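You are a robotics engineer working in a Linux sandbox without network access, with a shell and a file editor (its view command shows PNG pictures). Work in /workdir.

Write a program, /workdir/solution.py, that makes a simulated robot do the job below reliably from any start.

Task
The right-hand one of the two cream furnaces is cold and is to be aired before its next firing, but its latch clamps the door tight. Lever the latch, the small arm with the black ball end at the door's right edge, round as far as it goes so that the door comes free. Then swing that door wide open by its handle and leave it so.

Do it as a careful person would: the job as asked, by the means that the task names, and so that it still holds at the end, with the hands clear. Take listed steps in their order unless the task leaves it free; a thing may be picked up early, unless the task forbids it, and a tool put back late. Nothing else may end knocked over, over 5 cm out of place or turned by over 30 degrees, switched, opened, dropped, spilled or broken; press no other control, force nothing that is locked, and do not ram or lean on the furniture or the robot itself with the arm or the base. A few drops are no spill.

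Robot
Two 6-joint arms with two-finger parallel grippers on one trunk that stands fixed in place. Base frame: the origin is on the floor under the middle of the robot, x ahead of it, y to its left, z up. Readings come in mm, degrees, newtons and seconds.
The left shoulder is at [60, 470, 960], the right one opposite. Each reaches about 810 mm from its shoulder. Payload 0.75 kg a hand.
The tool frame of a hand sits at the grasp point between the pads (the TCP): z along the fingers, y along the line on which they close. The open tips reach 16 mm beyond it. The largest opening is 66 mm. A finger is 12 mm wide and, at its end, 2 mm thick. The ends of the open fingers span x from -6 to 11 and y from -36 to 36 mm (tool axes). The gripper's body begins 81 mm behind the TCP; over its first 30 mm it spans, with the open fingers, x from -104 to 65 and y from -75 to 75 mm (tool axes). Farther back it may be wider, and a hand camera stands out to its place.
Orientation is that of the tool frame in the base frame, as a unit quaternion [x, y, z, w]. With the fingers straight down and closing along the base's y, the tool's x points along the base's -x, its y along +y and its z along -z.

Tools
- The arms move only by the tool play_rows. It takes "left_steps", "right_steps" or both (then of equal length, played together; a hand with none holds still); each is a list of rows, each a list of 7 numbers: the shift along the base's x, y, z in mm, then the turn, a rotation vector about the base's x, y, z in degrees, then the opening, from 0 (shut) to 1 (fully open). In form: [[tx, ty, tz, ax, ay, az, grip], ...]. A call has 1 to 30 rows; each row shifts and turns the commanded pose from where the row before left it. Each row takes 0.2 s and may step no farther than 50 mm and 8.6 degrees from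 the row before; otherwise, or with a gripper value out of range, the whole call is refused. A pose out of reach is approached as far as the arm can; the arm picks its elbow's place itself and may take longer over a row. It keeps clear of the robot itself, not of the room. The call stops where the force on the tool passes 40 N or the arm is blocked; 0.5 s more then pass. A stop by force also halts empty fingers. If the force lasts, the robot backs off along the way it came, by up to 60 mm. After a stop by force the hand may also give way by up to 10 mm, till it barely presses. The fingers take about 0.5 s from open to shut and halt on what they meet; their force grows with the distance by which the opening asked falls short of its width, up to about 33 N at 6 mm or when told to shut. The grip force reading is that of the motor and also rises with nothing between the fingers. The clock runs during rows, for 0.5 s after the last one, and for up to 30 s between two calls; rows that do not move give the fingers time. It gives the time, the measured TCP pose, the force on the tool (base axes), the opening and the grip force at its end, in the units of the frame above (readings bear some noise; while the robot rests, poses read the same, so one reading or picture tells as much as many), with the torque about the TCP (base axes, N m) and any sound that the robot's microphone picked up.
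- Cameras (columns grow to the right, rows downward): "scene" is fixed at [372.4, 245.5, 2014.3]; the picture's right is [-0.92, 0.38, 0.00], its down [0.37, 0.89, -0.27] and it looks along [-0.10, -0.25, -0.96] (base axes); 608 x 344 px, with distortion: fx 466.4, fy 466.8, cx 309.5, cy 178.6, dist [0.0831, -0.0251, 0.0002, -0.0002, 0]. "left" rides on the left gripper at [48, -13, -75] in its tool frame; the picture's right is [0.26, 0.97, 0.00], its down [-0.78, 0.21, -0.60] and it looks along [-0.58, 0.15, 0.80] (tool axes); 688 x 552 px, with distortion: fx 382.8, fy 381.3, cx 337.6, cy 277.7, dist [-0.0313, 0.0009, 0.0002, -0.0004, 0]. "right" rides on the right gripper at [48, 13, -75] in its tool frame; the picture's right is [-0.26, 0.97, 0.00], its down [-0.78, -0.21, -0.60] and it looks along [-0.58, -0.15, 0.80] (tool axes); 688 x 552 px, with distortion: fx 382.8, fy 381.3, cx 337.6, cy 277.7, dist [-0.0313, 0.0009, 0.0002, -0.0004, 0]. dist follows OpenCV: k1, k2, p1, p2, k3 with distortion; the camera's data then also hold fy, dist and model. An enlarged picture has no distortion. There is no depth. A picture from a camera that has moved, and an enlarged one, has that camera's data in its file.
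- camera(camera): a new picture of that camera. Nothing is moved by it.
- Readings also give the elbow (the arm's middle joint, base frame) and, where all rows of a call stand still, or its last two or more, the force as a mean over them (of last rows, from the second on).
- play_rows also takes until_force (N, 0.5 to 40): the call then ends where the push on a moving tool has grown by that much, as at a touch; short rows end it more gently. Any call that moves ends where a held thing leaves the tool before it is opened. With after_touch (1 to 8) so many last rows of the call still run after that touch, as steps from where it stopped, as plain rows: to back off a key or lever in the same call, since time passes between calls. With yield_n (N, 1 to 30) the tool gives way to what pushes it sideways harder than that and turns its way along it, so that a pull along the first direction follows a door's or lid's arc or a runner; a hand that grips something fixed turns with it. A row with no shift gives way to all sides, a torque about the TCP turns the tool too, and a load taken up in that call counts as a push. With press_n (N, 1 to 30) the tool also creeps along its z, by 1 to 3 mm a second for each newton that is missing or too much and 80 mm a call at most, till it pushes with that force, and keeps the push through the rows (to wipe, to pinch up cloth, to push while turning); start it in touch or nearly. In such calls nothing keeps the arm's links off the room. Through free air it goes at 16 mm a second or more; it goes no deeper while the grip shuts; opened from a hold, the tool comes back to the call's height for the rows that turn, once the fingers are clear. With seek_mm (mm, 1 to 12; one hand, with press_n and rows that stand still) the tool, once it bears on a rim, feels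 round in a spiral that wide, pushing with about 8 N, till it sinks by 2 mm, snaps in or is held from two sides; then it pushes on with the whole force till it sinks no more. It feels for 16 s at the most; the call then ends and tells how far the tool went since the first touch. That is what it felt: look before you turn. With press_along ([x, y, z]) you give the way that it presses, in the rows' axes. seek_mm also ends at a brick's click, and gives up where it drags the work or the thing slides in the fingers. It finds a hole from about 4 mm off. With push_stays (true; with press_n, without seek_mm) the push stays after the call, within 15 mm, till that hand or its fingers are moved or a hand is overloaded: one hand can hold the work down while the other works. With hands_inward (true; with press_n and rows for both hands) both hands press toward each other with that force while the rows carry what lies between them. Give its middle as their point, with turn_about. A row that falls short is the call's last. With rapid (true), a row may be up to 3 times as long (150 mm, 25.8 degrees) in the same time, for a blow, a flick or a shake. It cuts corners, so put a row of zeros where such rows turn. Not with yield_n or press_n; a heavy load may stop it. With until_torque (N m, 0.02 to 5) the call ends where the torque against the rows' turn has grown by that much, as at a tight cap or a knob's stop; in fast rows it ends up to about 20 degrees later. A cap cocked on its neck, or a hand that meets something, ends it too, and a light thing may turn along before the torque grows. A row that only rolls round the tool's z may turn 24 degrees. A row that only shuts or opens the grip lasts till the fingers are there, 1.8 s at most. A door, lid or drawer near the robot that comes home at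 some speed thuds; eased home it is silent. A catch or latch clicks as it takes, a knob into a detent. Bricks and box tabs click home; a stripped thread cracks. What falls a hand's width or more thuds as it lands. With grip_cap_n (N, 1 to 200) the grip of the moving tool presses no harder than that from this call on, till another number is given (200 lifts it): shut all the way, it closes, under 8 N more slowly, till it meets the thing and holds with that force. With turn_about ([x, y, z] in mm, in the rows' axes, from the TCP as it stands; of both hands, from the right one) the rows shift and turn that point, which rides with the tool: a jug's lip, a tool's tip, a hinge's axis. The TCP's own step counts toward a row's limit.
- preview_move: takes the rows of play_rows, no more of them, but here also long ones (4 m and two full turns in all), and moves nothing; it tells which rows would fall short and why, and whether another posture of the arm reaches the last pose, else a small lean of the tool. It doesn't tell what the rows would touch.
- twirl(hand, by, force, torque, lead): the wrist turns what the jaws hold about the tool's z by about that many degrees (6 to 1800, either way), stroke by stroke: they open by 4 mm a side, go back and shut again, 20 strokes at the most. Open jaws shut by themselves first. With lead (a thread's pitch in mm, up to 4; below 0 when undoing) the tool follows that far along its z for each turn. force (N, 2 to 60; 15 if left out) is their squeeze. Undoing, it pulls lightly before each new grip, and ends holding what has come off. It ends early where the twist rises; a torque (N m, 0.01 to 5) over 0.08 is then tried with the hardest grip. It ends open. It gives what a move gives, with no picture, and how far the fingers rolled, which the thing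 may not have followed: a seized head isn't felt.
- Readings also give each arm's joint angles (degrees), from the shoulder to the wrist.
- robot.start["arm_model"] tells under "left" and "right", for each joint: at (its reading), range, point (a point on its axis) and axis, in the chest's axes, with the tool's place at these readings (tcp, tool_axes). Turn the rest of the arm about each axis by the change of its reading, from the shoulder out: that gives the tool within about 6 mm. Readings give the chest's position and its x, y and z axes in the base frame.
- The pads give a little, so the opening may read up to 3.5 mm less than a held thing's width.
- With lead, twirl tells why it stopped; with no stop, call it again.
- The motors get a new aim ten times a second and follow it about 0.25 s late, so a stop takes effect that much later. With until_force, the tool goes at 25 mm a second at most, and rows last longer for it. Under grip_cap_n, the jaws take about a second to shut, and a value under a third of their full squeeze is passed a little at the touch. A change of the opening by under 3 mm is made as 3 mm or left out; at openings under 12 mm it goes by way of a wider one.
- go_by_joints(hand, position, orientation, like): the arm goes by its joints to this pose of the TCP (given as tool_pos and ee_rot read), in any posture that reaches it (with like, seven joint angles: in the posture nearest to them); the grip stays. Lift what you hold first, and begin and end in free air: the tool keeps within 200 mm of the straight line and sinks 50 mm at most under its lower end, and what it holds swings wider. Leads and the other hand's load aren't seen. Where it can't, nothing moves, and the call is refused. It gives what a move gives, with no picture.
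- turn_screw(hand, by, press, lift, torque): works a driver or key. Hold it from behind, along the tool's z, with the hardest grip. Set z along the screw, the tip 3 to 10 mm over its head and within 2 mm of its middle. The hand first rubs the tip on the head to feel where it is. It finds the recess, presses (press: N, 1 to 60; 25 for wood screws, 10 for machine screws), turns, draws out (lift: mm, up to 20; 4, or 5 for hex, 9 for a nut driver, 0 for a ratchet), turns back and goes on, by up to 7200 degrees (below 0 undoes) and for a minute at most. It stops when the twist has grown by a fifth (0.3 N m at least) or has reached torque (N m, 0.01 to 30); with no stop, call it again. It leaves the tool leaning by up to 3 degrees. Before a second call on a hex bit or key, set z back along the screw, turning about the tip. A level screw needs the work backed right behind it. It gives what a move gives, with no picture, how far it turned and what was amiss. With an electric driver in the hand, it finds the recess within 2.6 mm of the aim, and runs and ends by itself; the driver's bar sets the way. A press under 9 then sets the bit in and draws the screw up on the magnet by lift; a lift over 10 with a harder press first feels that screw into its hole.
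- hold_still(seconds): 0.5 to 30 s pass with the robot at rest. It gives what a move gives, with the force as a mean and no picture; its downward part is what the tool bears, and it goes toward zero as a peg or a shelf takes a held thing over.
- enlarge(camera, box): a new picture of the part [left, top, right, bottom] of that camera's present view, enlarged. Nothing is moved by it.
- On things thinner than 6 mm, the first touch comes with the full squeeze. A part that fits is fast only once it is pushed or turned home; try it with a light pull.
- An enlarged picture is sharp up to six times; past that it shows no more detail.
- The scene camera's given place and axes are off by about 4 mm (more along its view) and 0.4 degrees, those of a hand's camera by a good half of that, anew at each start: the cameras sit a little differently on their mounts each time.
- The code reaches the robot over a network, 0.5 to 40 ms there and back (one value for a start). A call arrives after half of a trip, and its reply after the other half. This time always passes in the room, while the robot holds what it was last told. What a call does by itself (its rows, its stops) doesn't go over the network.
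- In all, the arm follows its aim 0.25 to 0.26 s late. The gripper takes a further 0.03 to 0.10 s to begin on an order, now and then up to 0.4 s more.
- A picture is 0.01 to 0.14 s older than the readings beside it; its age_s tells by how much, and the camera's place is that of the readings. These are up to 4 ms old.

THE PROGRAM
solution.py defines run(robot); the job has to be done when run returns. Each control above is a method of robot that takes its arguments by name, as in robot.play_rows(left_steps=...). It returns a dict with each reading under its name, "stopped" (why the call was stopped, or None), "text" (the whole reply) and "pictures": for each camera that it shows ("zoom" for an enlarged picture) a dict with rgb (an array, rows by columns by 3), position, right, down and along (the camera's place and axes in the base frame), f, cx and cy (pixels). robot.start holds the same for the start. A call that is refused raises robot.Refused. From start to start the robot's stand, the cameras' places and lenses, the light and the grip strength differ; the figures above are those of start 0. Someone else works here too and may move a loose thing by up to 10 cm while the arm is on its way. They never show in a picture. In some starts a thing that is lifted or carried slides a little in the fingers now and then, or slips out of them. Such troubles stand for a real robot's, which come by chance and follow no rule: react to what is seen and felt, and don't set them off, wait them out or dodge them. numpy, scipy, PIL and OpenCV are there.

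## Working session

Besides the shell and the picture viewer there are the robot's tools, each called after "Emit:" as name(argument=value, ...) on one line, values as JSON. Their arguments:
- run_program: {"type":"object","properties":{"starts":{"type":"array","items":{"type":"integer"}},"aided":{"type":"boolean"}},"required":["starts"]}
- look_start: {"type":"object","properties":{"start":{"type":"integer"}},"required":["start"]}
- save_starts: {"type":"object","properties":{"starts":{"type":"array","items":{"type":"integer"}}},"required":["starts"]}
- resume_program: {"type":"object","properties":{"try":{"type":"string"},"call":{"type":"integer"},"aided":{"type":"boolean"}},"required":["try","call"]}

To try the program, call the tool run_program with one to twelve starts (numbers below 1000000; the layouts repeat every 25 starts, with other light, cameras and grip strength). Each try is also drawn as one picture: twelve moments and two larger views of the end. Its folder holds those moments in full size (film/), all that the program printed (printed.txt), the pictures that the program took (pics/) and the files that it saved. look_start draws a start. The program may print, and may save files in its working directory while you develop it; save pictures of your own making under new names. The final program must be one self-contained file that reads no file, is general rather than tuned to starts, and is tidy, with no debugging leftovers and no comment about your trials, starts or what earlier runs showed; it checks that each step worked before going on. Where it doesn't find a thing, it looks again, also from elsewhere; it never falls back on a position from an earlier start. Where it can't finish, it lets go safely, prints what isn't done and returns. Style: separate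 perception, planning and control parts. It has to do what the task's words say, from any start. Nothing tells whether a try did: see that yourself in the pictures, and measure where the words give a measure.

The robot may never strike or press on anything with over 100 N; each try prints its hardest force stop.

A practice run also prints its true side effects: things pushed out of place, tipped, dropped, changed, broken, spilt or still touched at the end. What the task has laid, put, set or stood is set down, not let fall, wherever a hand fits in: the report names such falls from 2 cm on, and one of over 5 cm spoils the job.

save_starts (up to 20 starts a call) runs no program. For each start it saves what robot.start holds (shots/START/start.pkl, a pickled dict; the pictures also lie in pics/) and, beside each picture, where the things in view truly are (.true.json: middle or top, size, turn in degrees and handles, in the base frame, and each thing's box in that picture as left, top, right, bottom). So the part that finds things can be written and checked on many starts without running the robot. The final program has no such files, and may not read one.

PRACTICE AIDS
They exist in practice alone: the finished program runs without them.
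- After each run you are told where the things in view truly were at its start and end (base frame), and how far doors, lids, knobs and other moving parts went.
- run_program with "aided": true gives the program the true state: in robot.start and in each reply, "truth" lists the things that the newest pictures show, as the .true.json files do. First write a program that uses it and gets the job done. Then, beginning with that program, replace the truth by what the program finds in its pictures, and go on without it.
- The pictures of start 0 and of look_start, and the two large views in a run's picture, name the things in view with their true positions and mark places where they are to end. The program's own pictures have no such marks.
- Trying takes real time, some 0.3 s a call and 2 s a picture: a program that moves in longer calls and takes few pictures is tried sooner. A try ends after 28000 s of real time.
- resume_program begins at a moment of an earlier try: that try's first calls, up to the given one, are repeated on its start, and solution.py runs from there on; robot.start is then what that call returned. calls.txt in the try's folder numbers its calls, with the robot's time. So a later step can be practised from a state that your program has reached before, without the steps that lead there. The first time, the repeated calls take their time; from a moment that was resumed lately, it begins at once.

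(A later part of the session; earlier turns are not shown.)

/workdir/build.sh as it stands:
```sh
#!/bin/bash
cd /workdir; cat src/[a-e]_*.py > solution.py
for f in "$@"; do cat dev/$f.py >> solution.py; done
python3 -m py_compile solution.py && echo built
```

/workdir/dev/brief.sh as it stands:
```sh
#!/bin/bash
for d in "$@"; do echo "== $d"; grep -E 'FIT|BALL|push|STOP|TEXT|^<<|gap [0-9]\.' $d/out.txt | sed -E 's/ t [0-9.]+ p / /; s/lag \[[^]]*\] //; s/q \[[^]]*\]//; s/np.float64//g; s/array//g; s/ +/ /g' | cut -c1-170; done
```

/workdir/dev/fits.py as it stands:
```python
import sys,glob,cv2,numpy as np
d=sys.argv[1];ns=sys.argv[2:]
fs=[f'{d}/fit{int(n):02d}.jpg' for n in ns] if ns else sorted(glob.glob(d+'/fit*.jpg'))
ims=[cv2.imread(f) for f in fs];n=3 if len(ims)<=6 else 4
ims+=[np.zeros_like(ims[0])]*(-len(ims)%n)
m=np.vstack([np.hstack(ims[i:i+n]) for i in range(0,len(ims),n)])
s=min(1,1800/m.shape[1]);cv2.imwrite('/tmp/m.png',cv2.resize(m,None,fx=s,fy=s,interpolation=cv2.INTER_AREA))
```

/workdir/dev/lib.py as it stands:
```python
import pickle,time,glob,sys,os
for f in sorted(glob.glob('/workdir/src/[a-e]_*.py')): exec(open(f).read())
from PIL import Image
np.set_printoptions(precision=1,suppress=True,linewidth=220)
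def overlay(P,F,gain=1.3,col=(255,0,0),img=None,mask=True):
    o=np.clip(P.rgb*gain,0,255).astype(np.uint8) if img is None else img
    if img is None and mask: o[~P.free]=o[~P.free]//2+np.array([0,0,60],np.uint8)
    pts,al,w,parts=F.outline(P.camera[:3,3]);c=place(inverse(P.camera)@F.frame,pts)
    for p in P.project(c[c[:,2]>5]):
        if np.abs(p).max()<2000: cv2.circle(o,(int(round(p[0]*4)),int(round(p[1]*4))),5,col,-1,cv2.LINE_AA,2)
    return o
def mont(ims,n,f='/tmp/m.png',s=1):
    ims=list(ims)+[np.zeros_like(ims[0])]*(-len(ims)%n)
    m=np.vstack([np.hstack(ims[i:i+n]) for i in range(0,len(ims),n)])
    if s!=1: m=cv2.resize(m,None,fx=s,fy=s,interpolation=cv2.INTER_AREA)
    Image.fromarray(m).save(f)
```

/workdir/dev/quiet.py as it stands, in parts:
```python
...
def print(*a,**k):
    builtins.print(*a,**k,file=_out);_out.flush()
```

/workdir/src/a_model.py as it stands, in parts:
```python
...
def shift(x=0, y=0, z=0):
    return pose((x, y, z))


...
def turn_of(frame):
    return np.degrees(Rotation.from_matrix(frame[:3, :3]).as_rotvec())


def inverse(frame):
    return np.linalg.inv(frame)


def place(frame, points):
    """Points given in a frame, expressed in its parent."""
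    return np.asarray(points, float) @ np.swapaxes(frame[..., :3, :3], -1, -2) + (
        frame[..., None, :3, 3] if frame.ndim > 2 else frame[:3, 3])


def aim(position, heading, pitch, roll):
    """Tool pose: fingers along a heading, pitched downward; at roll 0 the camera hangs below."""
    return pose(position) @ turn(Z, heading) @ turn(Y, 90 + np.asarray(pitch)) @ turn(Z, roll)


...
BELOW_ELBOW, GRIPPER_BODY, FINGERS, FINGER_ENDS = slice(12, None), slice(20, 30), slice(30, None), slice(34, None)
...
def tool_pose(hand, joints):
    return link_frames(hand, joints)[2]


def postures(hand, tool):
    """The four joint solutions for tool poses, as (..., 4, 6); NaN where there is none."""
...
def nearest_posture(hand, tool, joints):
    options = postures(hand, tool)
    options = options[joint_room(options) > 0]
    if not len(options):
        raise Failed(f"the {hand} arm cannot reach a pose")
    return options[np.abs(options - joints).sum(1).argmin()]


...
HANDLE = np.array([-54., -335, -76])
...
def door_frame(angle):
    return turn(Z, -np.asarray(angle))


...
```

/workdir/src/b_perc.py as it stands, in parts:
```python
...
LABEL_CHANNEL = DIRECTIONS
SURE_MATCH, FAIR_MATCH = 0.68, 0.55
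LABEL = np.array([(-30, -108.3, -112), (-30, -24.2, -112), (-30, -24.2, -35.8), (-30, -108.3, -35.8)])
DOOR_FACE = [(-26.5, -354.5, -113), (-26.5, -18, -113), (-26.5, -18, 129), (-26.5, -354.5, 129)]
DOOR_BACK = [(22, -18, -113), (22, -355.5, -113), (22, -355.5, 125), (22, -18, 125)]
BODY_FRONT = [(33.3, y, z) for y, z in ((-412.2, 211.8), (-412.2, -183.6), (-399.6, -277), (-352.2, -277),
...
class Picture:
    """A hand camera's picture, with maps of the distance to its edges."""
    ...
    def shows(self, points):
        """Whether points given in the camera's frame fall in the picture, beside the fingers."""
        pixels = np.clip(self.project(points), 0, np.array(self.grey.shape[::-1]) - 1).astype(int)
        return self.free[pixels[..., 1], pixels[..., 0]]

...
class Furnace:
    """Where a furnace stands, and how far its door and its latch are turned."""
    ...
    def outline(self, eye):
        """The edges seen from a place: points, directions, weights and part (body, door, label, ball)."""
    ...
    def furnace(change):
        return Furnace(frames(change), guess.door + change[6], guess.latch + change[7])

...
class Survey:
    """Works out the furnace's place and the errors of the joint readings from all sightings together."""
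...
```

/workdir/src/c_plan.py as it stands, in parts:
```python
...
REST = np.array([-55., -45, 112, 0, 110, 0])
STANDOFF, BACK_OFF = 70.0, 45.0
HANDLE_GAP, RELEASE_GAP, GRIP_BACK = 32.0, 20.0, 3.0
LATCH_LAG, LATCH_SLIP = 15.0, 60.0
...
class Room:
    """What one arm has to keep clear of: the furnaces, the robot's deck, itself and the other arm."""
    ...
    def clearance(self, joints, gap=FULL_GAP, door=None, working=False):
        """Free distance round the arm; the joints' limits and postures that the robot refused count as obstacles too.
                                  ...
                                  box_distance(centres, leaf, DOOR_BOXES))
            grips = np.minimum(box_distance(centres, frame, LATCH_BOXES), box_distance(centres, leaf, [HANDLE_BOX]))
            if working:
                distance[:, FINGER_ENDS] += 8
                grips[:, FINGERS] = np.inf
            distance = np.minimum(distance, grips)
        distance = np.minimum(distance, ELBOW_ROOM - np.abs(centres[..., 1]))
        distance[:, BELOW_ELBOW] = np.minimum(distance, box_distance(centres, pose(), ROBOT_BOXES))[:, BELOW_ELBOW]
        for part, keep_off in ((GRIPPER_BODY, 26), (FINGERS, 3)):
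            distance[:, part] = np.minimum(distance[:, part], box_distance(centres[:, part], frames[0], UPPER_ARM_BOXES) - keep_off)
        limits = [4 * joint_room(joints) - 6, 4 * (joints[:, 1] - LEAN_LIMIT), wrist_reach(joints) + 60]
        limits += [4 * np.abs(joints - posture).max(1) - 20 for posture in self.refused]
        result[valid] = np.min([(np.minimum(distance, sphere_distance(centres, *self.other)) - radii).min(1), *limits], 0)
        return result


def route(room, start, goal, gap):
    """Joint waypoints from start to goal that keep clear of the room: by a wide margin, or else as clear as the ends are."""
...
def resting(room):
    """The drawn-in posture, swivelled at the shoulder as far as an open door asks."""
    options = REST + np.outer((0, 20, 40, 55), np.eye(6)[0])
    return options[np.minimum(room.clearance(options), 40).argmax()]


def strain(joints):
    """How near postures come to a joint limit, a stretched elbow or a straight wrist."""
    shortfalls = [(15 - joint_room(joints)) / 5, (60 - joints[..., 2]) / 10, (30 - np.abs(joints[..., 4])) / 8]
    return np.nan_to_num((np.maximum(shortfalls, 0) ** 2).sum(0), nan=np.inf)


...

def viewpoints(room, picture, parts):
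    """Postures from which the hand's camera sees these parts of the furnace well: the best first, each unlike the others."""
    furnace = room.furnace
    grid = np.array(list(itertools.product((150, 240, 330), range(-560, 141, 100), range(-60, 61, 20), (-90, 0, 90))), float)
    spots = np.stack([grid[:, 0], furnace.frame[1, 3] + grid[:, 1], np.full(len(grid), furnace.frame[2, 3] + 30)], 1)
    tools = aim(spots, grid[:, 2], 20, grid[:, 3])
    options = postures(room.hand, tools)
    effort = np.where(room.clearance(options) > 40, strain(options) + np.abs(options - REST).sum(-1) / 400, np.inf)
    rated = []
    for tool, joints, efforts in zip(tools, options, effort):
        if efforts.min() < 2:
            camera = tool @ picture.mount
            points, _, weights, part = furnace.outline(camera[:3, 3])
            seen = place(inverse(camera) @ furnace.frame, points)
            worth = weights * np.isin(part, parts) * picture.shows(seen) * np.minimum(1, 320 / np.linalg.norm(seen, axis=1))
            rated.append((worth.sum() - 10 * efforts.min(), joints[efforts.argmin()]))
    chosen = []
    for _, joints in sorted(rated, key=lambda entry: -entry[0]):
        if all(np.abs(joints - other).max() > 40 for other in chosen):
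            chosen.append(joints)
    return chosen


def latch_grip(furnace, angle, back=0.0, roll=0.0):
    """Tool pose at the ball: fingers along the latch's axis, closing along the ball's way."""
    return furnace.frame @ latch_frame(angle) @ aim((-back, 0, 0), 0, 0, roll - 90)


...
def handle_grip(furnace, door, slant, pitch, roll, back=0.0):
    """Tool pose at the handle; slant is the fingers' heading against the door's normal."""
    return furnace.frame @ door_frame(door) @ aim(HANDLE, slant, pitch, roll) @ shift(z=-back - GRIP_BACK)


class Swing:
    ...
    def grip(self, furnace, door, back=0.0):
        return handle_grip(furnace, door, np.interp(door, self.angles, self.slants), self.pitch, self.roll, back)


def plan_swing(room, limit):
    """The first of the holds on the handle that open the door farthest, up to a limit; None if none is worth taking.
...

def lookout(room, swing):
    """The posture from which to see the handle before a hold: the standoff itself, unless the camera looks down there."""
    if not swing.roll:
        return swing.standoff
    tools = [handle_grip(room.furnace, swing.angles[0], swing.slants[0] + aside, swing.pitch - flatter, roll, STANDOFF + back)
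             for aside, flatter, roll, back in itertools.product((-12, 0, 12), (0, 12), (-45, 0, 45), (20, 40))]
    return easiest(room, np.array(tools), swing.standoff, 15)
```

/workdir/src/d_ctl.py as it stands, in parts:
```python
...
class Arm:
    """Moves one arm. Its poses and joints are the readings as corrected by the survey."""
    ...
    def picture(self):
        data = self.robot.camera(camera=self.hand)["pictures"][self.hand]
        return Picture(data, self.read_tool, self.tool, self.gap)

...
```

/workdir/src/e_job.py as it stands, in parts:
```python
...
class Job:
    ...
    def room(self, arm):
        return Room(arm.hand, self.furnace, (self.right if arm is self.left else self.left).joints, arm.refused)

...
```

View /tmp/m.png

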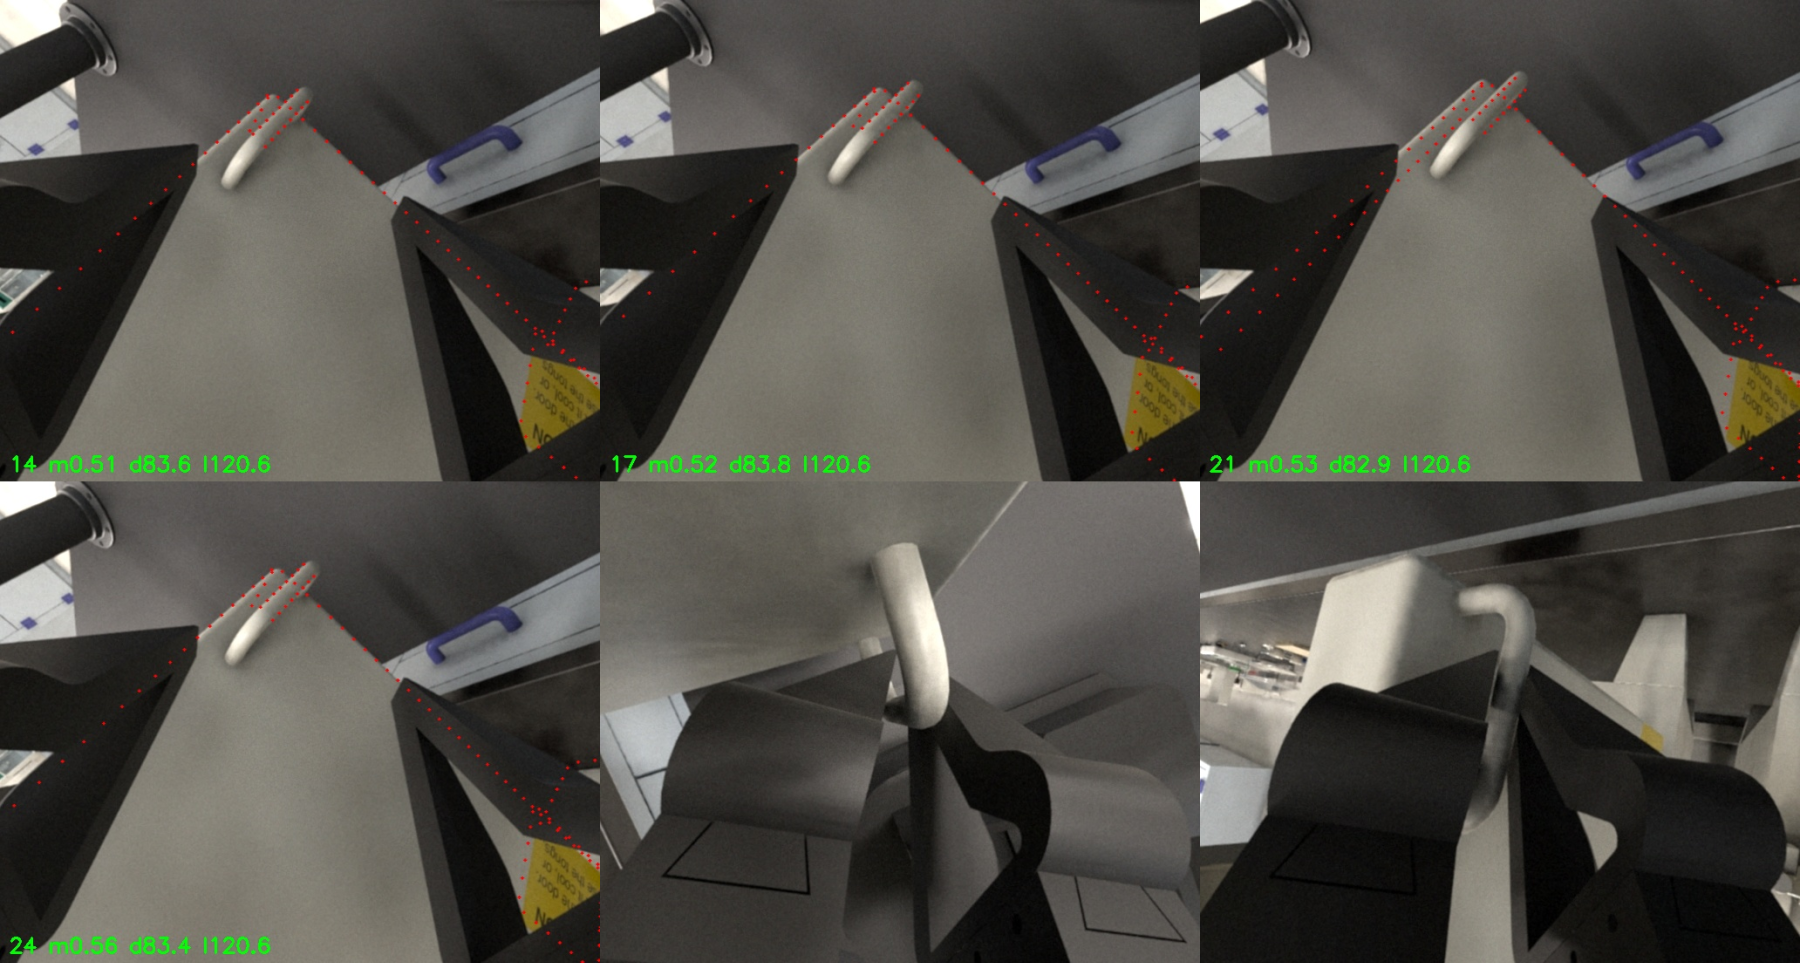

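```bash
cd /workdir && grep -n -E '28[0-6]\.' runs/025_start2/calls.txt | cut -c1-150; cat dev/prev.py; ls runs/024_start2
```

```text
242:242 281.2 s play_rows
243:243 282.5 s play_rows
244:244 283.6 s play_rows
245:245 284.9 s play_rows
246:246 285.6 s play_rows
247:247 285.6 s camera
248:248 286.3 s play_rows
exec(open('/workdir/dev/lib.py').read())
import re
res=pickle.load(open(sys.argv[1],'rb'));F=Furnace(shift(396,295,1066))
last=None
for roll,s,p,q0,t in res:
    m=re.search(r'\(row (\d+): ([^;]*);',t)
    if (roll,s)!=last: print('\nroll',roll,'slant',s,end=': ');last=(roll,s)
    if not m: print('p',p,t[:40],end=' | ');continue
    n=int(m.group(1));door=80+n-2-1
    if n<3: print('p%d -'%p,end=' | ');continue
    q=postures('left',handle_grip(F,door,s,p,roll));q=q[np.abs(q-q0).sum(1).argmin()]
    c,r=hull('left',q,6);d=np.linalg.norm(c[20:,None]-c[:8],axis=-1)-r[20:,None]-r[:8];i,j=np.unravel_index(d.argmin(),d.shape)
    print('p%d %d%s (%d:%d,%d)'%(p,door,'' if 'body' in m.group(2) else '!'+m.group(2)[:14],d.min(),i,j),end=' | ')
calls.txt
film
film.png
printed.txt
solution.py
```

```bash
cd /workdir && cat > dev/scan.py <<'EOF'


def run(robot):
    import re, pickle
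    arm=Arm(robot,'left',Survey());F=Furnace(shift(396,295,1066));res=[]
    for pitch in (45,50,55,60):
      for up in (-10,0,10,20,30):
        line=[]
        for slant in (-24,-30,-36,-42,-48):
            doors=np.linspace(88,102,29)
            tools=[arm.read_tool]+[shift(z=up)@handle_grip(F,d,slant,pitch,180) for d in doors]
            rows=[[*(b[:3,3]-a[:3,3]).tolist(),*turn_of(b@inverse(a)).tolist(),0] for a,b in zip(tools,tools[1:])]
            t=robot.preview_move(left_steps=rows)['text']
            m=re.search(r'\(row (\d+): ([^;]*);',t)
            d=doors[int(m.group(1))-1] if m else 103
            res.append((pitch,up,slant,d,m.group(2) if m else ''))
            line.append('%5.1f%s'%(d,' ' if not m or 'body' in m.group(2) else '!'))
        print(pitch,'%3d'%up,*line)
    pickle.dump(res,open('scan.pkl','wb'))
EOF
./build.sh scan
```

```text
built
```

Emit:
resume_program(try="025_start2", call=242, aided=true)

```text
start 2: the program ran to its end; ended at 282 s after 100 calls; force stops 2, the hardest at 48 N; side effects: furnace2 door is still touched; furnace2 door was not taken as far as it goes; picture: runs/026_start2/film.png
truly, at the start (base frame, mm): right furnace latch middle [352.0, -81.0, 1066.0], turned to -0.0 degrees (shut 0.0, open 120.0); right furnace door middle [396.0, 108.0, 1073.0], turned to 0.0 degrees (shut 0.0, open 110.0); left furnace latch middle [352.0, 453.0, 1066.0], turned to -0.0 degrees (shut 0.0, open 120.0); left furnace door middle [396.0, 642.0, 1073.0], turned to 0.0 degrees (shut 0.0, open 110.0)
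truly, at the end (base frame, mm): right furnace latch middle [352.0, -114.0, 1085.0], turned to 120.0 degrees (shut 0.0, open 120.0); right furnace door middle [210.0, 274.0, 1073.0], turned to 83.5 degrees (shut 0.0, open 110.0); left furnace latch middle [352.0, 453.0, 1066.0], turned to -0.0 degrees (shut 0.0, open 120.0)
truly, parts that move: right furnace latch turns from 0 (shut) to 120 (open) degrees: -0 at the start, -0 to 120 on the way, 120 at the end; right furnace door turns from 0 (shut) to 110 (open) degrees: 0 at the start, 0 to 84.4 on the way, 83.5 at the end; left furnace latch turns from 0 (shut) to 120 (open) degrees: -0 at the start, -0 to -0 on the way, -0 at the end; left furnace door turns from 0 (shut) to 110 (open) degrees: 0 at the start, 0 to 0 on the way, 0 at the end
45 -10  89.5   88.5   88.5   89.0   97.5 
45   0  91.0   92.5   94.5   96.5   98.5 
45  10  92.5   94.0   96.0   98.0   99.0 
45  20  94.5   96.0   98.0   99.0  100.0 
45  30  97.5   98.5   99.5  100.5  101.0 
50 -10  92.0   93.5   95.5   97.5   98.5 
50   0  93.5   95.0   96.5   98.5   99.5 
50  10  95.0   96.0   98.0   99.5  100.5 
50  20  98.5   98.5   99.5  100.5  101.0 
50  30  99.0  100.0  100.5  101.0  102.0 
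55 -10  94.0   96.0   97.5   99.0   99.5 
55   0  95.5   98.5   98.5  100.0  100.5 
55  10  98.5   98.5  100.0  100.5  101.0 
55  20  98.5  101.0  100.5  101.5  102.0 
55  30 100.5  101.0  102.0  103.0  103.0 
60 -10  98.5   98.5   99.5  100.5  101.0 
60   0  98.5  101.0  100.5  101.0  101.5 
60  10 101.0  101.0  101.5  102.0  102.0 
60  20 101.0  102.0  102.0  103.0  103.0 
60  30 101.5  103.0  103.0  103.0  103.0
```

```bash
cd /workdir && python3 - <<'EOF'
p='src/c_plan.py';s=open(p).read()
old=s[s.index('def viewpoints('):s.index('def latch_grip(')]
new='''def viewpoints(room, picture, tools, parts, near, margin):
    """Postures for those tool poses from which the camera sees these parts of the furnace well.

    The best come first, and each is unlike the others. A posture near the given one is preferred.
    """
    options = postures(room.hand, tools)
    effort = np.where(room.clearance(options) > margin, 10 * strain(options) + np.abs(options - near).sum(-1) / 12, np.inf)
    rated = []
    for tool, joints, efforts in zip(tools, options, effort):
        if efforts.min() < 70:
            camera = tool @ picture.mount
            points, _, weights, part = room.furnace.outline(camera[:3, 3])
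            seen = place(inverse(camera) @ room.furnace.frame, points)
            worth = weights * np.isin(part, parts) * picture.shows(seen) * np.minimum(1, 320 / np.linalg.norm(seen, axis=1))
            rated.append((worth.sum(), efforts.min(), joints[efforts.argmin()]))
    return rated


def overview_poses(furnace):
    """Tool poses spread over the space in front of the furnace."""
    grid = np.array(list(itertools.product((150, 240, 330), range(-560, 141, 100), range(-60, 61, 20), (-90, 0, 90))), float)
    spots = np.stack([grid[:, 0], furnace.frame[1, 3] + grid[:, 1], np.full(len(grid), furnace.frame[2, 3] + 30)], 1)
    return aim(spots, grid[:, 2], 20, grid[:, 3])


'''
open('/tmp/vp.py','w').write(new)
EOF
cat > dev/explore7.py <<'EOF'
exec(open('/workdir/dev/lib.py').read())
exec(open('/tmp/vp.py').read())
def loadP(f):
    d,g,pv,db,F=pickle.load(open(f,'rb'));P=Picture.__new__(Picture);P.__dict__=d;P.grey=P.rgb.mean(2);return P,Furnace(**F)
import glob
for f in ['025_start2/fit10','025_start2/fit12','025_start2/fit14','025_start2/fit16','025_start2/fit02','025_start2/fit04','025_start2/fit09']:
    P,F=loadP('runs/'+f+'.pkl');pts,_,w,part=F.outline(P.camera[:3,3]);seen=place(inverse(P.camera)@F.frame,pts)
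    v=w*P.shows(seen);print(f,'match %.2f'%F.match,[int(v[part==i].sum()) for i in range(4)],int((v*np.minimum(1,320/np.linalg.norm(seen,axis=1)))[(part==1)|(part==2)].sum()))
P,_=loadP('runs/025_start2/fit14.pkl')
F=Furnace(shift(396,295,1066),84,120);room=Room('left',F,REST);S=plan_swing(room,110);print(S.standoff)
grid=list(itertools.product(range(-45,46,15),(10,25,40,55),(0,-45,45,-90,90,180),(70,110,160)))
tools=np.array([handle_grip(F,84,*g) for g in grid])
r=viewpoints(room,P,tools,(1,2),S.standoff,15)
for w,e,q in sorted(r,key=lambda x:-(x[0]-x[1]))[:25]:
    T=tool_pose('left',q);i=np.abs(tools-T).sum((1,2)).argmin();print('%.0f %.0f'%(w,e),q,grid[i],room.clearance(q[None]))
EOF
python3 dev/explore7.py
```

```text
025_start2/fit10 match 0.74 [60, 99, 0, 24] 99
025_start2/fit12 match 0.71 [63, 93, 0, 36] 93
025_start2/fit14 match 0.51 [2, 47, 0, 0] 47
025_start2/fit16 match 0.95 [63, 103, 0, 0] 76
025_start2/fit02 match 0.88 [96, 131, 52, 36] 150
025_start2/fit04 match 0.93 [40, 119, 52, 36] 151
025_start2/fit09 match 0.90 [72, 125, 52, 36] 147
[ 10.9 -62.7 140.6  35.9 105.6  88.8]
143 27 [163.  -40.7 126.9 -30.9 112.   71.9] (45, 55, 45, 110) [41.9]
145 31 [163.  -40.7 126.9 -30.9 112.  161.9] (45, 55, -45, 110) [39.7]
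118 8 [  4.8 -70.3 141.6  36.9 107.6   7.7] (-15, 55, -90, 70) [22.7]
135 27 [162.6 -52.  137.9 -34.1 104.  148. ] (30, 55, -45, 70) [22.4]
131 26 [155.  -43.4 134.4 -32.  103.7 157.4] (45, 55, -45, 70) [17.8]
125 22 [155.  -43.4 134.4 -32.  103.7  67.4] (45, 55, 45, 70) [33.4]
95 8 [ 12.4 -60.8 140.2  35.6 105.2  -3.4] (-30, 55, -90, 70) [28.7]
151 66 [-165.4  -40.5  137.3  -34.4  120.7  132.9] (30, 40, 0, 110) [15.1]
122 37 [ -6.1 -57.3 133.   34.5 118.7 -17.1] (-30, 55, -90, 110) [23.]
102 28 [163.  -40.7 126.9 -30.9 112.  116.9] (45, 55, 0, 110) [41.9]
84 15 [  8.7 -48.6 130.3  32.8 113.8 -20.9] (-45, 55, -90, 110) [21.2]
87 25 [162.6 -52.  137.9 -34.1 104.   58. ] (30, 55, 45, 70) [22.4]
97 36 [-163.6  -32.5  150.3  -38.   116.    98.1] (30, 25, 45, 70) [25.4]
78 22 [155.  -43.4 134.4 -32.  103.7 112.4] (45, 55, 0, 70) [18.9]
116 62 [-165.4  -40.5  137.3  -34.4  120.7   87.9] (30, 40, 45, 110) [15.1]
113 59 [-153.2  -10.5  148.1  -30.5  117.5 -110.3] (30, 10, -90, 110) [27.8]
102 53 [-163.6  -32.5  150.3  -38.   116.  -126.9] (30, 25, -90, 70) [19.7]
49 2 [  4.8 -70.3 141.6  36.9 107.6  97.7] (-15, 55, 180, 70) [22.7]
61 16 [  4.8 -70.3 141.6  36.9 107.6 -82.3] (-15, 55, 0, 70) [22.7]
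60 16 [ -2.7 -44.3 144.1  38.5 113.1 -36.9] (-45, 40, -90, 70) [31.4]
67 24 [162.6 -52.  137.9 -34.1 104.  103. ] (30, 55, 0, 70) [22.4]
58 16 [ 12.4 -60.8 140.2  35.6 105.2 -93.4] (-30, 55, 0, 70) [23.4]
51 12 [  4.8 -70.3 141.6  36.9 107.6 -37.3] (-15, 55, -45, 70) [22.7]
39 1 [ 12.4 -60.8 140.2  35.6 105.2  86.6] (-30, 55, 180, 70) [35.8]
63 25 [155.  -43.4 134.4 -32.  103.7  22.4] (45, 55, 90, 70) [27.5]
```

```bash
cd /workdir && python3 - <<'EOF'
p='src/c_plan.py';s=open(p).read()
old=s[s.index('def viewpoints('):s.index('def latch_grip(')]
new='''def viewpoints(room, picture, parts, tools, near, way_cost, margin):
    """Postures for those tool poses from which the camera sees these parts of the furnace well.

    The best come first, and each is unlike the others. Each degree away from the near posture costs a little.
    """
    options = postures(room.hand, tools)
    usable = (room.clearance(options) > margin) & (strain(options) < 4)
    effort = np.where(usable, 10 * strain(options) + way_cost * np.abs(options - near).sum(-1), np.inf)
    rated = []
    for tool, joints, efforts in zip(tools, options, effort):
        if np.isfinite(efforts.min()):
            camera = tool @ picture.mount
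            points, _, weights, part = room.furnace.outline(camera[:3, 3])
            seen = place(inverse(camera) @ room.furnace.frame, points)
            worth = weights * np.isin(part, parts) * picture.shows(seen) * np.minimum(1, 320 / np.linalg.norm(seen, axis=1))
            rated.append((worth.sum() - efforts.min(), joints[efforts.argmin()]))
    chosen = []
    for _, joints in sorted(rated, key=lambda entry: -entry[0]):
        if all(np.abs(joints - other).max() > 40 for other in chosen):
            chosen.append(joints)
    return chosen


def overviews(room, picture, parts):
    """Viewpoints out of the whole space in front of the furnace."""
    _, y, z = room.furnace.frame[:3, 3]
    grid = np.array(list(itertools.product((150, 240, 330), y + np.arange(-560, 141, 100), [z + 30], range(-60, 61, 20), (-90, 0, 90))))
    return viewpoints(room, picture, parts, aim(grid[:, :3], grid[:, 3], 20, grid[:, 4]), REST, 0.025, 40)


'''
s=s.replace(old,new)
old=s[s.index('def lookouts(') if 'def lookouts(' in s else s.index('def lookout('):]
new='''def lookouts(room, picture, swing):
    """Viewpoints close to where a hold on the handle begins."""
    tools = [handle_grip(room.furnace, swing.angles[0], swing.slants[0] + aside, swing.pitch, roll, STANDOFF + back)
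             for aside, roll, back in itertools.product((-12, 0, 12), range(-135, 181, 45), (0, 40))]
    return viewpoints(room, picture, DOOR_PARTS, np.array(tools), swing.standoff, 0.3, 10)
'''
s=s.replace(old,new)
s=s.replace('''    """Tool pose at the handle; slant is the fingers' heading against the door's normal."""
    return furnace.frame @ door_frame(door) @ aim(HANDLE, slant, pitch, roll) @ shift(z=-back - GRIP_BACK)''',
'''    """Tool pose at the handle; slant is the fingers' heading against the door's normal. Steep fingers take it higher up."""
    spot = HANDLE + np.multiply.outer(GRIP_RISE * np.sin(np.radians(pitch)), Z)
    return furnace.frame @ door_frame(door) @ aim(spot, slant, pitch, roll) @ shift(z=-back - GRIP_BACK)''')
s=s.replace("HANDLE_GAP, RELEASE_GAP, GRIP_BACK = 32.0, 20.0, 3.0","HANDLE_GAP, RELEASE_GAP, GRIP_BACK, GRIP_RISE = 32.0, 20.0, 3.0, 20.0")
s=s.replace("((GRIPPER_BODY, 26), (FINGERS, 3))","((GRIPPER_BODY, 34), (FINGERS, 6))")
open(p,'w').write(s)
p='src/b_perc.py';s=open(p).read()
s=s.replace("SURE_MATCH, FAIR_MATCH = 0.68, 0.55\n","SURE_MATCH, FAIR_MATCH = 0.68, 0.55\nBODY, DOOR, STICKER, BALL = ALL_PARTS = range(4)\nDOOR_PARTS = (DOOR, STICKER)\n")
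open(p,'w').write(s)
EOF
cat > dev/explore5.py <<'EOF'
exec(open('/workdir/dev/lib.py').read())
def loadP(f):
    d,g,pv,db,F=pickle.load(open(f,'rb'));P=Picture.__new__(Picture);P.__dict__=d;P.grey=P.rgb.mean(2);return P
PL=loadP('runs/025_start2/fit14.pkl')
rng=np.random.default_rng(int(sys.argv[1]) if len(sys.argv)>1 else 1)
for name,xy in (('C',(396,295)),)*5+(('A',(596,245)),('B',(546,245)),('D',(596,195))):
  d0=28+rng.normal();xy=xy+rng.normal(size=2)*4;z=1066+rng.normal()*3;q=REST;print(name,xy)
  while d0<109:
    F=Furnace(shift(*xy,z),d0,120)
    room=Room('left',F,REST)
    t=time.time();S=plan_swing(room,110)
    if S is None: break
    L=lookouts(room,PL,S);l=L[0];t=time.time();r=route(room,q,l,20 if d0>40 else 66);r2=route(room,l,S.standoff,32)
    print('   %.1f'%d0,'end %.1f'%S.angles[-1],'pitch',S.pitch,'roll',S.roll,'slants',np.array(S.slants)[[0,-1]],'look',len(L),(l-S.standoff).round(),'route',np.array(r).round().astype(int).tolist(),len(r2),'t %.1f'%(time.time()-t))
    q=S.standoff
    for a in S.angles: q=nearest_posture('left',S.grip(F,a),q)
    q=nearest_posture('left',S.grip(F,a,BACK_OFF),q)
    d0=S.angles[-1]
  F=Furnace(shift(*xy,z),d0,120);room=Room('left',F,REST);t=time.time();print('   home',q.round(),np.array(route(room,q,resting(room),20)).round().tolist(),room.clearance(np.array([q,resting(room)]),20),'%.1f'%(time.time()-t))
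EOF
timeout 570 python3 dev/explore5.py 2>&1 | tail -50
```

```text
C [399.3 296.3]
   28.3 end 80.1 pitch 40.0 roll 0.0 slants [ 3. 24.] look 7 [  6.   7. -14.   3.  18.   5.] route [[48, -32, 99, -10, 109, 14], [105, 9, 90, -50, 85, 98]] 1 t 0.2
   80.1 end 99.0 pitch 55.0 roll 180.0 slants [-24. -33.] look 24 [ 40.  -5.   1. -23. -15. -42.] route [[107, -65, 143, -6, 89, 90], [75, -69, 139, 10, 77, 73]] 1 t 0.0
   home [-19. -48. 138.  19. 120.  34.] [[0.0, -45.0, 112.0, 0.0, 110.0, 0.0]] [11.6 12.3] 0.1
C [397.8 292.9]
   28.9 end 84.3 pitch 40.0 roll 0.0 slants [ 3. 39.] look 7 [  6.   7. -14.   2.  18.   5.] route [[48, -32, 98, -10, 109, 14], [105, 9, 90, -50, 86, 97]] 1 t 0.2
   84.3 end 99.1 pitch 55.0 roll 180.0 slants [-21. -27.] look 7 [ -4.  -7.   1.   0.   1. -80.] route [[4, -72, 138, 37, 109, 15]] 1 t 0.0
   home [-24. -50. 138.  20. 122.  36.] [[2.0, -42.0, 114.0, -2.0, 98.0, 6.0], [0.0, -45.0, 112.0, 0.0, 110.0, 0.0]] [10.  14.7] 0.0
C [397.2 295.1]
   28.4 end 81.1 pitch 40.0 roll 0.0 slants [ 3. 27.] look 7 [  5.   7. -14.   2.  18.   5.] route [[48, -32, 98, -10, 109, 14], [105, 9, 89, -50, 86, 97]] 1 t 0.2
   81.1 end 99.0 pitch 55.0 roll 180.0 slants [-21. -30.] look 17 [ 41.  -6.  -7. -23.  -7. -41.] route [[74, -71, 131, 9, 86, 76]] 1 t 0.0
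   home [-22. -49. 137.  19. 122.  35.] [[0.0, -45.0, 112.0, 0.0, 110.0, 0.0]] [11.2 12.7] 0.1
C [395.3 293.1]
   27.3 end 77.1 pitch 40.0 roll 0.0 slants [3. 3.] look 7 [  5.   7. -14.   2.  18.   5.] route [[48, -32, 98, -10, 109, 14], [104, 11, 87, -50, 87, 97]] 1 t 0.2
   77.1 end 99.0 pitch 55.0 roll 180.0 slants [-21. -30.] look 16 [ 61.  -2.  -6. -40.  11. -22.] route [[128, -65, 131, -22, 87, 127]] 1 t 0.0
   home [-21. -50. 137.  20. 122.  36.] [[13.0, -56.0, 109.0, -8.0, 100.0, -0.0], [0.0, -45.0, 112.0, 0.0, 110.0, 0.0]] [10.6 14.3] 0.1
C [394.8 291.9]
   28.0 end 85.0 pitch 40.0 roll 0.0 slants [ 3. 42.] look 7 [  5.   7. -14.   2.  18.   5.] route [[48, -32, 98, -10, 109, 14], [105, 10, 88, -50, 86, 97]] 1 t 0.2
   85.0 end 99.0 pitch 55.0 roll 180.0 slants [-24. -30.] look 7 [-13.  -7.   1.   2.   6. -87.] route [[150, -44, 138, -19, 107, 114], [-7, -70, 138, 38, 116, 2]] 1 t 0.1
   home [-20. -50. 138.  20. 121.  36.] [[-15.0, -45.0, 112.0, 0.0, 110.0, 0.0]] [12.5 15.6] 0.0
A [594.9 250.2]
   28.0 end 110.0 pitch 10.0 roll 0.0 slants [ 0. 39.] look 8 [  5.   7. -12.  15. -12.  -9.] route [[61, 0, 100, 49, -37, -64], [80, 23, 101, 84, -63, -57]] 1 t 0.2
   home [ -48.   -4.  142. -119. -101.   36.] [[-55.0, -45.0, 112.0, 0.0, 110.0, 0.0]] [10.9 58. ] 0.0
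B [538.4 244.3]
   25.3 end 110.0 pitch 40.0 roll 0.0 slants [ 3. 12.] look 7 [  6.   5. -13.  -1.  19.   7.] route [[29, -10, 90, -24, 95, 53], [84, 22, 71, -49, 76, 81]] 1 t 0.1
   home [ -31.  -18.  128.   38.  104. -132.] [[-55.0, -45.0, 112.0, 0.0, 110.0, 0.0]] [18.7 58. ] 0.0
D [596.9 203.5]
   28.2 end 110.0 pitch 10.0 roll 0.0 slants [ 0. 24.] look 8 [  4.   7. -13.  14. -12.  -9.] route [[63, 1, 105, 66, -28, -46], [81, 31, 88, 86, -63, -62]] 1 t 0.4
   home [ -32.    1.  137. -118. -100.   36.] [[-55.0, -45.0, 112.0, 0.0, 110.0, 0.0]] [12.7 58. ] 0.0
```

```bash
cd /workdir && sed -n '44,134p' runs/025_start2/out.txt | sed -E 's/np.float64//g; s/array//g; s/ +/ /g; s/D 0.0//' | cut -c1-170; python3 dev/fits.py runs/025_start2 4 5 6 7 8 9
```

```text
FIT 4 match 0.93 door -0.0 latch 0.0 guess -0.0 -0.0 dhandle [ 5.9 -9.7 5. ] drot [-0.4 -1. -1.8] at [ 412.5 280.5 1066.6]
BALL [11.2 -7.6 74.3] moved [0. 0.8 0.2]
 r t 52.5 p [ 286.6 -81.1 1058.6] lag [0.8 1.7 8. ] F [-2.2, -11.3, -0.9] gap 65.9 q [ 87. 17. 107. 85. -89. -166.] L -0.0  
BALL [-1. -5. 33.5] moved [-0.9 -0.1 0.1]
 r t 53.9 p [ 316.6 -80.2 1064.5] lag [1.1 2. 6. ] F [-3.4, -13.3, 1.0] gap 65.9 q [ 83. 17. 106. 83. -86. -166.] L -0.0  
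BALL [-1. 1.3 2.9] moved [-0.7 -0.2 0. ]
 r t 55.5 p [ 317.9 -79.8 1063.9] lag [-0.1 1.5 6.6] F [-3.4, -14.8, 1.2] gap 32.4 q [ 83. 18. 106. 83. -86. -166.] L 1.1  
 r push12.0 t 56.6 p [ 318.4 -82.1 1063.8] lag [-0.3 -2.2 29. ] F [-2.4, -4.2, -11.9] gap 31.3 q [ 82. 18. 106. 83. -86. -156.] L 2.7  
 r push15.0 t 57.5 p [ 318.4 -83.5 1065. ] lag [-0.3 -1.7 32.8] F [-3.7, -6.6, -14.8] gap 30.6 q [ 82. 18. 105. 83. -86. -146.] L 8.2  
 r push18.0 t 58.4 p [ 318.5 -84.5 1065.9] lag [ 0.3 -3.1 38.2] F [-4.2, -2.8, -17.8] gap 30.2 q [ 82. 18. 105. 83. -87. -136.] L 13.9  
 r push21.0 t 59.3 p [ 318.4 -85.3 1068.1] lag [ 1.1 -4.8 41.9] F [-6.0, -3.6, -22.5] gap 30.2 q [ 82. 17. 105. 83. -87. -127.] L 22.2  
 r push22.0 t 60.2 p [ 318.6 -86.3 1070.2] lag [ 2.6 -7.5 43.3] F [-5.9, 1.2, -19.9] gap 29.9 q [ 82. 17. 105. 83. -87. -118.] L 31.3  
 r push22.0 t 61.1 p [ 318.8 -87.9 1072.5] lag [ 4. -9.3 42.3] F [-6.9, 8.9, -21.2] gap 29.9 q [ 82. 17. 105. 83. -87. -109.] L 40.6  
 r push22.0 t 62.0 p [ 318.8 -89.3 1073.8] lag [ 5.6 -12.2 42. ] F [-6.4, 13.4, -20.5] gap 29.9 q [ 82. 16. 105. 84. -87. -100.] L 48.5  
 r push22.0 t 62.9 p [ 319.4 -91.3 1075.1] lag [ 6.2 -13.2 40.8] F [-6.0, 19.3, -20.1] gap 29.5 q [ 82. 16. 106. 84. -87. -90.] L 56.3  
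 r push22.0 t 63.9 p [ 319.6 -91.9 1074.4] lag [ 7.2 -16.4 41.3] F [-5.9, 20.9, -20.8] gap 28.8 q [ 82. 16. 106. 84. -87. -81.] L 61.2  
 r push22.0 t 64.8 p [ 319.6 -92.4 1073.7] lag [ 7. -15.4 42.1] F [-7.5, 21.1, -21.2] gap 28.1 q [ 82. 16. 106. 84. -87. -71.] L 66.3  
>> release 66.0 70.0
HELD 5
BALL [-7.7 0.2 -0.4] moved [-0.3 1.4 7.6]
 r push0.0 t 66.3 p [ 319.9 -92.4 1073.2] lag [-0.4 -0.4 5.4] F [-2.3, 0.4, 1.5] gap 27.7 q [ 82. 16. 106. 84. -87. -71.] L 66.5  
 r t 67.8 p [ 320.2 -92.6 1073.4] lag [-0.7 -0.3 5.3] F [-1.0, 0.0, 3.7] gap 65.9 q [ 82. 16. 106. 84. -87. -71.] L 66.5  
 r t 69.0 p [ 297.1 -89.6 1072.8] lag [-2.8 -1.3 5.6] F [1.5, 2.9, 1.9] gap 65.9 q [ 86. 16. 106. 86. -90. -71.] L 66.5  
 r t 70.5 p [ 249.3 -87.2 1072.2] lag [-2.1 -1.6 6.6] F [2.0, 1.4, 1.4] gap 65.9 q [ 92. 16. 106. 89. -96. -71.] L 66.5  
>> see_latch
 r t 71.7 p [ 235.5 -88.4 1056.6] lag [-0.6 -3.1 10.9] F [-0.3, 12.1, -3.0] gap 65.9 q [ 94. 16. 107. 92. -95. -112.] L 66.5  
 r t 72.9 p [ 221. -93. 1049.] lag [-0.2 -3.2 13.8] F [-1.7, 15.4, -4.6] gap 65.9 q [ 97. 15. 109. 95. -94. -152.] L 66.5  
FIT 6 match 0.91 door -0.0 latch 66.4 guess -0.0 33.9 dhandle [-0.6 0. -0.7] drot [-0. -0.1 0.2] at [ 394.9 289.8 1062.1]
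>> take_ball
 r t 75.0 p [ 249.7 -92.4 1071.5] lag [ 1.1 -3.6 15.9] F [-1.5, 12.5, -5.3] gap 65.9 q [ 92. 14. 109. 88. -94. -103.] L 66.5  
FIT 7 match 0.88 door -0.0 latch 66.4 guess -0.0 66.4 dhandle [-1.4 2.4 -4.6] drot [0.2 0.3 0.4] at [ 393.6 292. 1058.9]
BALL [-7.4 -8.2 70. ] moved [-0.7 -0.2 -0.4]
 r t 77.0 p [ 286.8 -96. 1080.4] lag [ 0.4 -2.8 18.1] F [-2.0, 1.8, -8.2] gap 65.9 q [ 87. 13. 109. 86. -88. -101.] L 66.5  
BALL [-3.7 -0.5 33.2] moved [-0.1 0.5 -0.1]
 r t 78.4 p [ 316.7 -96.4 1084.3] lag [ 0.4 -1.5 16.8] F [-1.6, -1.2, -6.5] gap 65.9 q [ 82. 12. 108. 83. -84. -101.] L 66.5  
BALL [-0.7 2.4 3.3] moved [-0.1 0.5 -0. ]
 r t 79.1 p [ 319.7 -95. 1086.2] lag [ 0.5 -0.9 14.2] F [-2.4, -4.1, -5.0] gap 65.9 q [ 82. 12. 108. 83. -84. -102.] L 66.5  
BALL [1.8 2. 0. ] moved [-0.3 -0.4 0.2]
 r t 79.9 p [ 320.2 -94.8 1086.6] lag [ 0. -0.7 11.4] F [-0.5, -5.0, -3.8] gap 65.9 q [ 82. 12. 108. 83. -84. -102.] L 66.5  
BALL [ 2.2 2.3 -0.5] moved [ 0. 0.2 -0. ]
 r t 80.7 p [ 320.2 -94.8 1086.6] lag [-0.4 -0.3 8.6] F [-1.3, -2.4, -0.9] gap 65.9 q [ 82. 12. 108. 83. -84. -102.] L 66.5  
BALL [ 2.2 2.3 -0.5] moved [-0. 0. -0.]
 r t 81.4 p [ 320.2 -96.2 1087. ] lag [-0.9 1.6 5.3] F [-1.0, -13.7, 0.2] gap 65.9 q [ 82. 12. 108. 83. -84. -102.] L 66.5  
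BALL [ 1.7 3.7 -0.5] moved [ 0.1 0.1 -0. ]
 r t 82.2 p [ 320.2 -95.6 1085.5] lag [-1.4 2.7 3.7] F [-0.7, -4.3, 2.4] gap 65.9 q [ 82. 13. 108. 83. -84. -102.] L 66.5  
 r t 83.7 p [ 320.1 -94.1 1084.2] lag [-1.2 1.2 5. ] F [1.2, -8.9, 3.0] gap 31.7 q [ 82. 13. 108. 83. -84. -102.] L 66.8  
 r push12.0 t 84.8 p [ 320.6 -96.5 1083.1] lag [ 7.3 -15.1 14. ] F [-0.7, 17.8, -2.5] gap 31.3 q [ 82. 13. 108. 82. -84. -91.] L 71.3  
 r push14.9 t 85.7 p [ 320.6 -98.8 1082.6] lag [ 9.3 -18.1 14.9] F [-2.7, 23.3, -2.8] gap 31.0 q [ 82. 13. 109. 82. -85. -81.] L 77.9  
 r push17.1 t 86.6 p [ 320.4 -101.3 1082.1] lag [ 11.1 -20.6 14.4] F [-1.8, 31.2, -3.1] gap 30.6 q [ 82. 13. 110. 82. -85. -70.] L 85.2  
 r push18.8 t 87.5 p [ 320.6 -103.9 1081.7] lag [ 12. -22.5 12.6] F [-2.8, 28.4, -2.4] gap 30.6 q [ 82. 12. 110. 82. -85. -60.] L 93.6  
 r push19.8 t 88.5 p [ 320.6 -107.2 1081.1] lag [ 12.6 -23.1 9.5] F [-3.3, 33.1, -1.2] gap 30.6 q [ 82. 12. 111. 82. -85. -50.] L 103.4  
 r push19.4 t 89.4 p [ 320.6 -110.3 1079.8] lag [ 12. -22.6 5.5] F [-1.3, 35.9, 3.3] gap 30.6 q [ 82. 12. 112. 82. -85. -40.] L 113.4  
 r push18.8 t 90.3 p [ 320.9 -111.6 1078.5] lag [ 10.8 -23.4 1.3] F [2.6, 38.9, 6.1] gap 30.2 q [ 81. 11. 113. 81. -84. -30.] L 120.0  
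 r push21.3 t 91.2 p [ 321. -109.6 1077.8] lag [ 11.8 -29. -2.5] F [3.3, 1.7, 0.6] gap 29.5 q [ 81. 11. 113. 81. -84. -27.] L 120.0  STOP stopped in row 2 (right hand): t
 r push22.0 t 92.6 p [ 320.7 -107.8 1077. ] lag [ 12.9 -30.5 1.5] F [4.2, 1.4, -0.1] gap 28.8 q [ 82. 11. 113. 80. -83. -22.] L 120.0  STOP stopped in row 3 (right hand):
>> release 66.0 70.0
HELD 8
BALL [-6.7 0.3 -1. ] moved [-1. -4. 5.4]
 r push0.0 t 93.3 p [ 320.7 -107.7 1077. ] lag [-0.2 -0.4 4.8] F [4.0, -1.9, -0.2] gap 28.4 q [ 82. 11. 113. 80. -83. -22.] L 120.0  
 r t 94.8 p [ 320.7 -109.1 1078.3] lag [-0.2 1. 3.5] F [0.7, -3.0, -2.9] gap 65.5 q [ 82. 11. 113. 80. -84. -22.] L 120.0  
 r t 96.0 p [ 296.4 -105. 1076. ] lag [-0.7 -1.6 4.2] F [2.8, 10.0, -1.8] gap 65.5 q [ 85. 11. 113. 82. -86. -22.] L 120.0  
 r t 97.5 p [ 250.5 -106.7 1074.6] lag [-0.5 -2.6 5.8] F [1.5, 13.5, -5.4] gap 65.5 q [ 92. 11. 114. 86. -92. -22.] L 120.0  
>> see_latch
 r t 99.0 p [ 237.7 -102.6 1064.7] lag [-1.2 1.3 4.5] F [2.6, -11.9, 0.8] gap 65.5 q [ 94. 12. 112. 91. -93. -87.] L 120.0  
 r t 100.6 p [ 222.6 -97.8 1058.5] lag [-1.5 1.9 4.2] F [3.5, -12.3, -0.1] gap 65.5 q [ 97. 13. 110. 95. -94. -152.] L 120.0  
FIT 9 match 0.90 door -0.0 latch 120.6 guess -0.0 99.2 dhandle [ 1. -0.5 0.6] drot [-0.1 -0.2 0.2] at [ 396.4 289.6 1062.7]
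<< free_latch [ 397. 289.6 1062.7] [ 0. 0. -0.8] -0.0022085512826256815 120.55573312513376 {'left': ([ 1. , -0.4, -0.4, -0.7, 0.8, 4.4]), 'right': ([-1.1, 0. , -0. , 3.2,
>> pull_door right 28.0
>> take_handle right (([-0., 28.]), (20.0), (0.0), ([ 0., 12.]))
 r t 104.2 p [ 152.1 80.6 1077.4] lag [-0. 2.3 7.1] F [-0.2, -14.0, 2.4] gap 65.5 q [ 95. 15. 107. 53. -51. -87.] L 120.0  
 r t 105.8 p [ 50.5 114.3 991.5] lag [1. 2.7 7.4] F [-1.9, -15.2, 0.4] gap 65.5 q [ 93. 17. 104. 12. -8. -23.] L 120.0  
 r t 107.3 p [125.8 35. 906.8] lag [1.1 3.2 5.9] F [-0.5, -15.4, 0.5] gap 65.5 q [ 90. 19. 101. -34. 34. 46.] L 120.0  
 r t 108.9 p [ 267.2 -45.1 1005. ] lag [2.2 1.5 6.9] F [-0.8, -14.5, 1.3] gap 65.5 q [ 88. 21. 97. -76. 77. 111.] L 120.0  
 r t 110.2 p [ 267.5 -45.3 1005.4] lag [1.9 1.7 6.4] F [-0.3, -12.5, 0.3] gap 65.5 q [ 88. 21. 97. -76. 77. 111.] L 120.0  
FIT 10 match 0.74 door -0.0 latch 120.6 guess -0.0 120.6 dhandle [-3.2 5.7 -5.1] drot [ 0.3 1. -0.3] at [ 397.2 294.6 1058. ]
 r t 112.5 p [ 269.3 -45.5 1009.8] lag [1.7 1.6 5.4] F [0.0, -14.4, 0.7] gap 31.7 q [ 88. 21. 97. -76. 78. 111.] L 120.0  
 r t 113.2 p [ 269.3 -45. 1007. ] lag [0.1 1.4 4.7] F [-0.1, -8.3, 2.0] gap 31.7 q [ 88. 22. 97. -76. 78. 111.] L 120.0  
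 r t 114.7 p [308.1 -41.8 994. ] lag [2.7 3.8 6.2] F [-3.1, -13.6, 1.9] gap 31.7 q [ 83. 24. 96. -78. 73. 112.] L 120.0  
 r t 115.4 p [310.6 -38.1 995.5] lag [2.2 2.5 5.5] F [-3.0, -14.4, 1.2] gap 31.7 q [ 83. 24. 95. -77. 73. 111.] L 120.0  
 r t 116.5 p [333.7 -40.7 985.2] lag [2.4 3.5 6.9] F [-3.1, -14.2, 2.8] gap 31.7 q [ 80. 26. 94. -79. 70. 111.] L 120.0  
 r t 118.1 p [333.8 -38.8 985.5] lag [2.4 1.6 6.6] F [-4.3, -4.9, 3.8] gap 7.9 q [ 80. 26. 94. -79. 70. 112.] L 120.0 D -0.0 
 r push3.0 t 119.2 p [332.3 -38.4 985.4] lag [-14.7 5.2 5.7] F [16.8, -5.3, -0.3] gap 7.9 q [ 80. 27. 93. -78. 72. 112.] L 120.0 D 0.1 
 r push5.9 t 119.9 p [318.6 -35.5 985.4] lag [-7.4 5.7 5.4] F [0.1, -10.5, 4.5] gap 7.9 q [ 82. 27. 92. -78. 74. 112.] L 120.0 D 2.6 
 r push4.6 t 120.8 p [302.4 -31.6 985.1] lag [-2.8 3.9 5.9] F [0.1, -17.1, 1.7] gap 7.9 q [ 84. 28. 90. -75. 77. 112.] L 120.0 D 5.4 
 r push2.5 t 121.9 p [278.4 -24.1 984.9] lag [-2.7 2.5 6.5] F [2.7, -12.5, -0.1] gap 7.9 q [ 87. 32. 84. -72. 84. 112.] L 120.0 D 9.6 
 r push1.1 t 123.0 p [257.3 -15.6 984.8] lag [-2.6 1.6 7. ] F [2.9, -15.9, 0.1] gap 7.9 q [ 89. 36. 77. -69. 92. 111.] L 120.0 D 13.3 
 r push0.4 t 124.2 p [238.5 -6.5 984.7] lag [-3. 1.8 7.4] F [3.5, -16.1, -0.4] gap 7.9 q [ 91. 40. 69. -67. 98. 110.] L 120.0 D 16.8 
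 r push0.2 t 125.4 p [220.6 3.4 984.6] lag [-3.1 2. 7.7] F [3.6, -22.0, 0.3] gap 7.9 q [ 92. 45. 59. -66. 105. 108.] L 120.0 D 20.3 
 r push0.2 t 126.5 p [202.8 13.7 984.5] lag [-2.5 2.9 8.2] F [1.9, -7.5, 2.1] gap 7.9 q [ 95. 46. 59. -66. 104. 108.] L 120.0 D 23.7 
 r push0.2 t 127.6 p [185.1 26.1 984.3] lag [-1.8 2. 8.8] F [4.1, -25.8, 0.3] gap 7.9 q [ 97. 48. 54. -67. 105. 106.] L 120.0 D 27.3 
>> release 20.0 45.0
```

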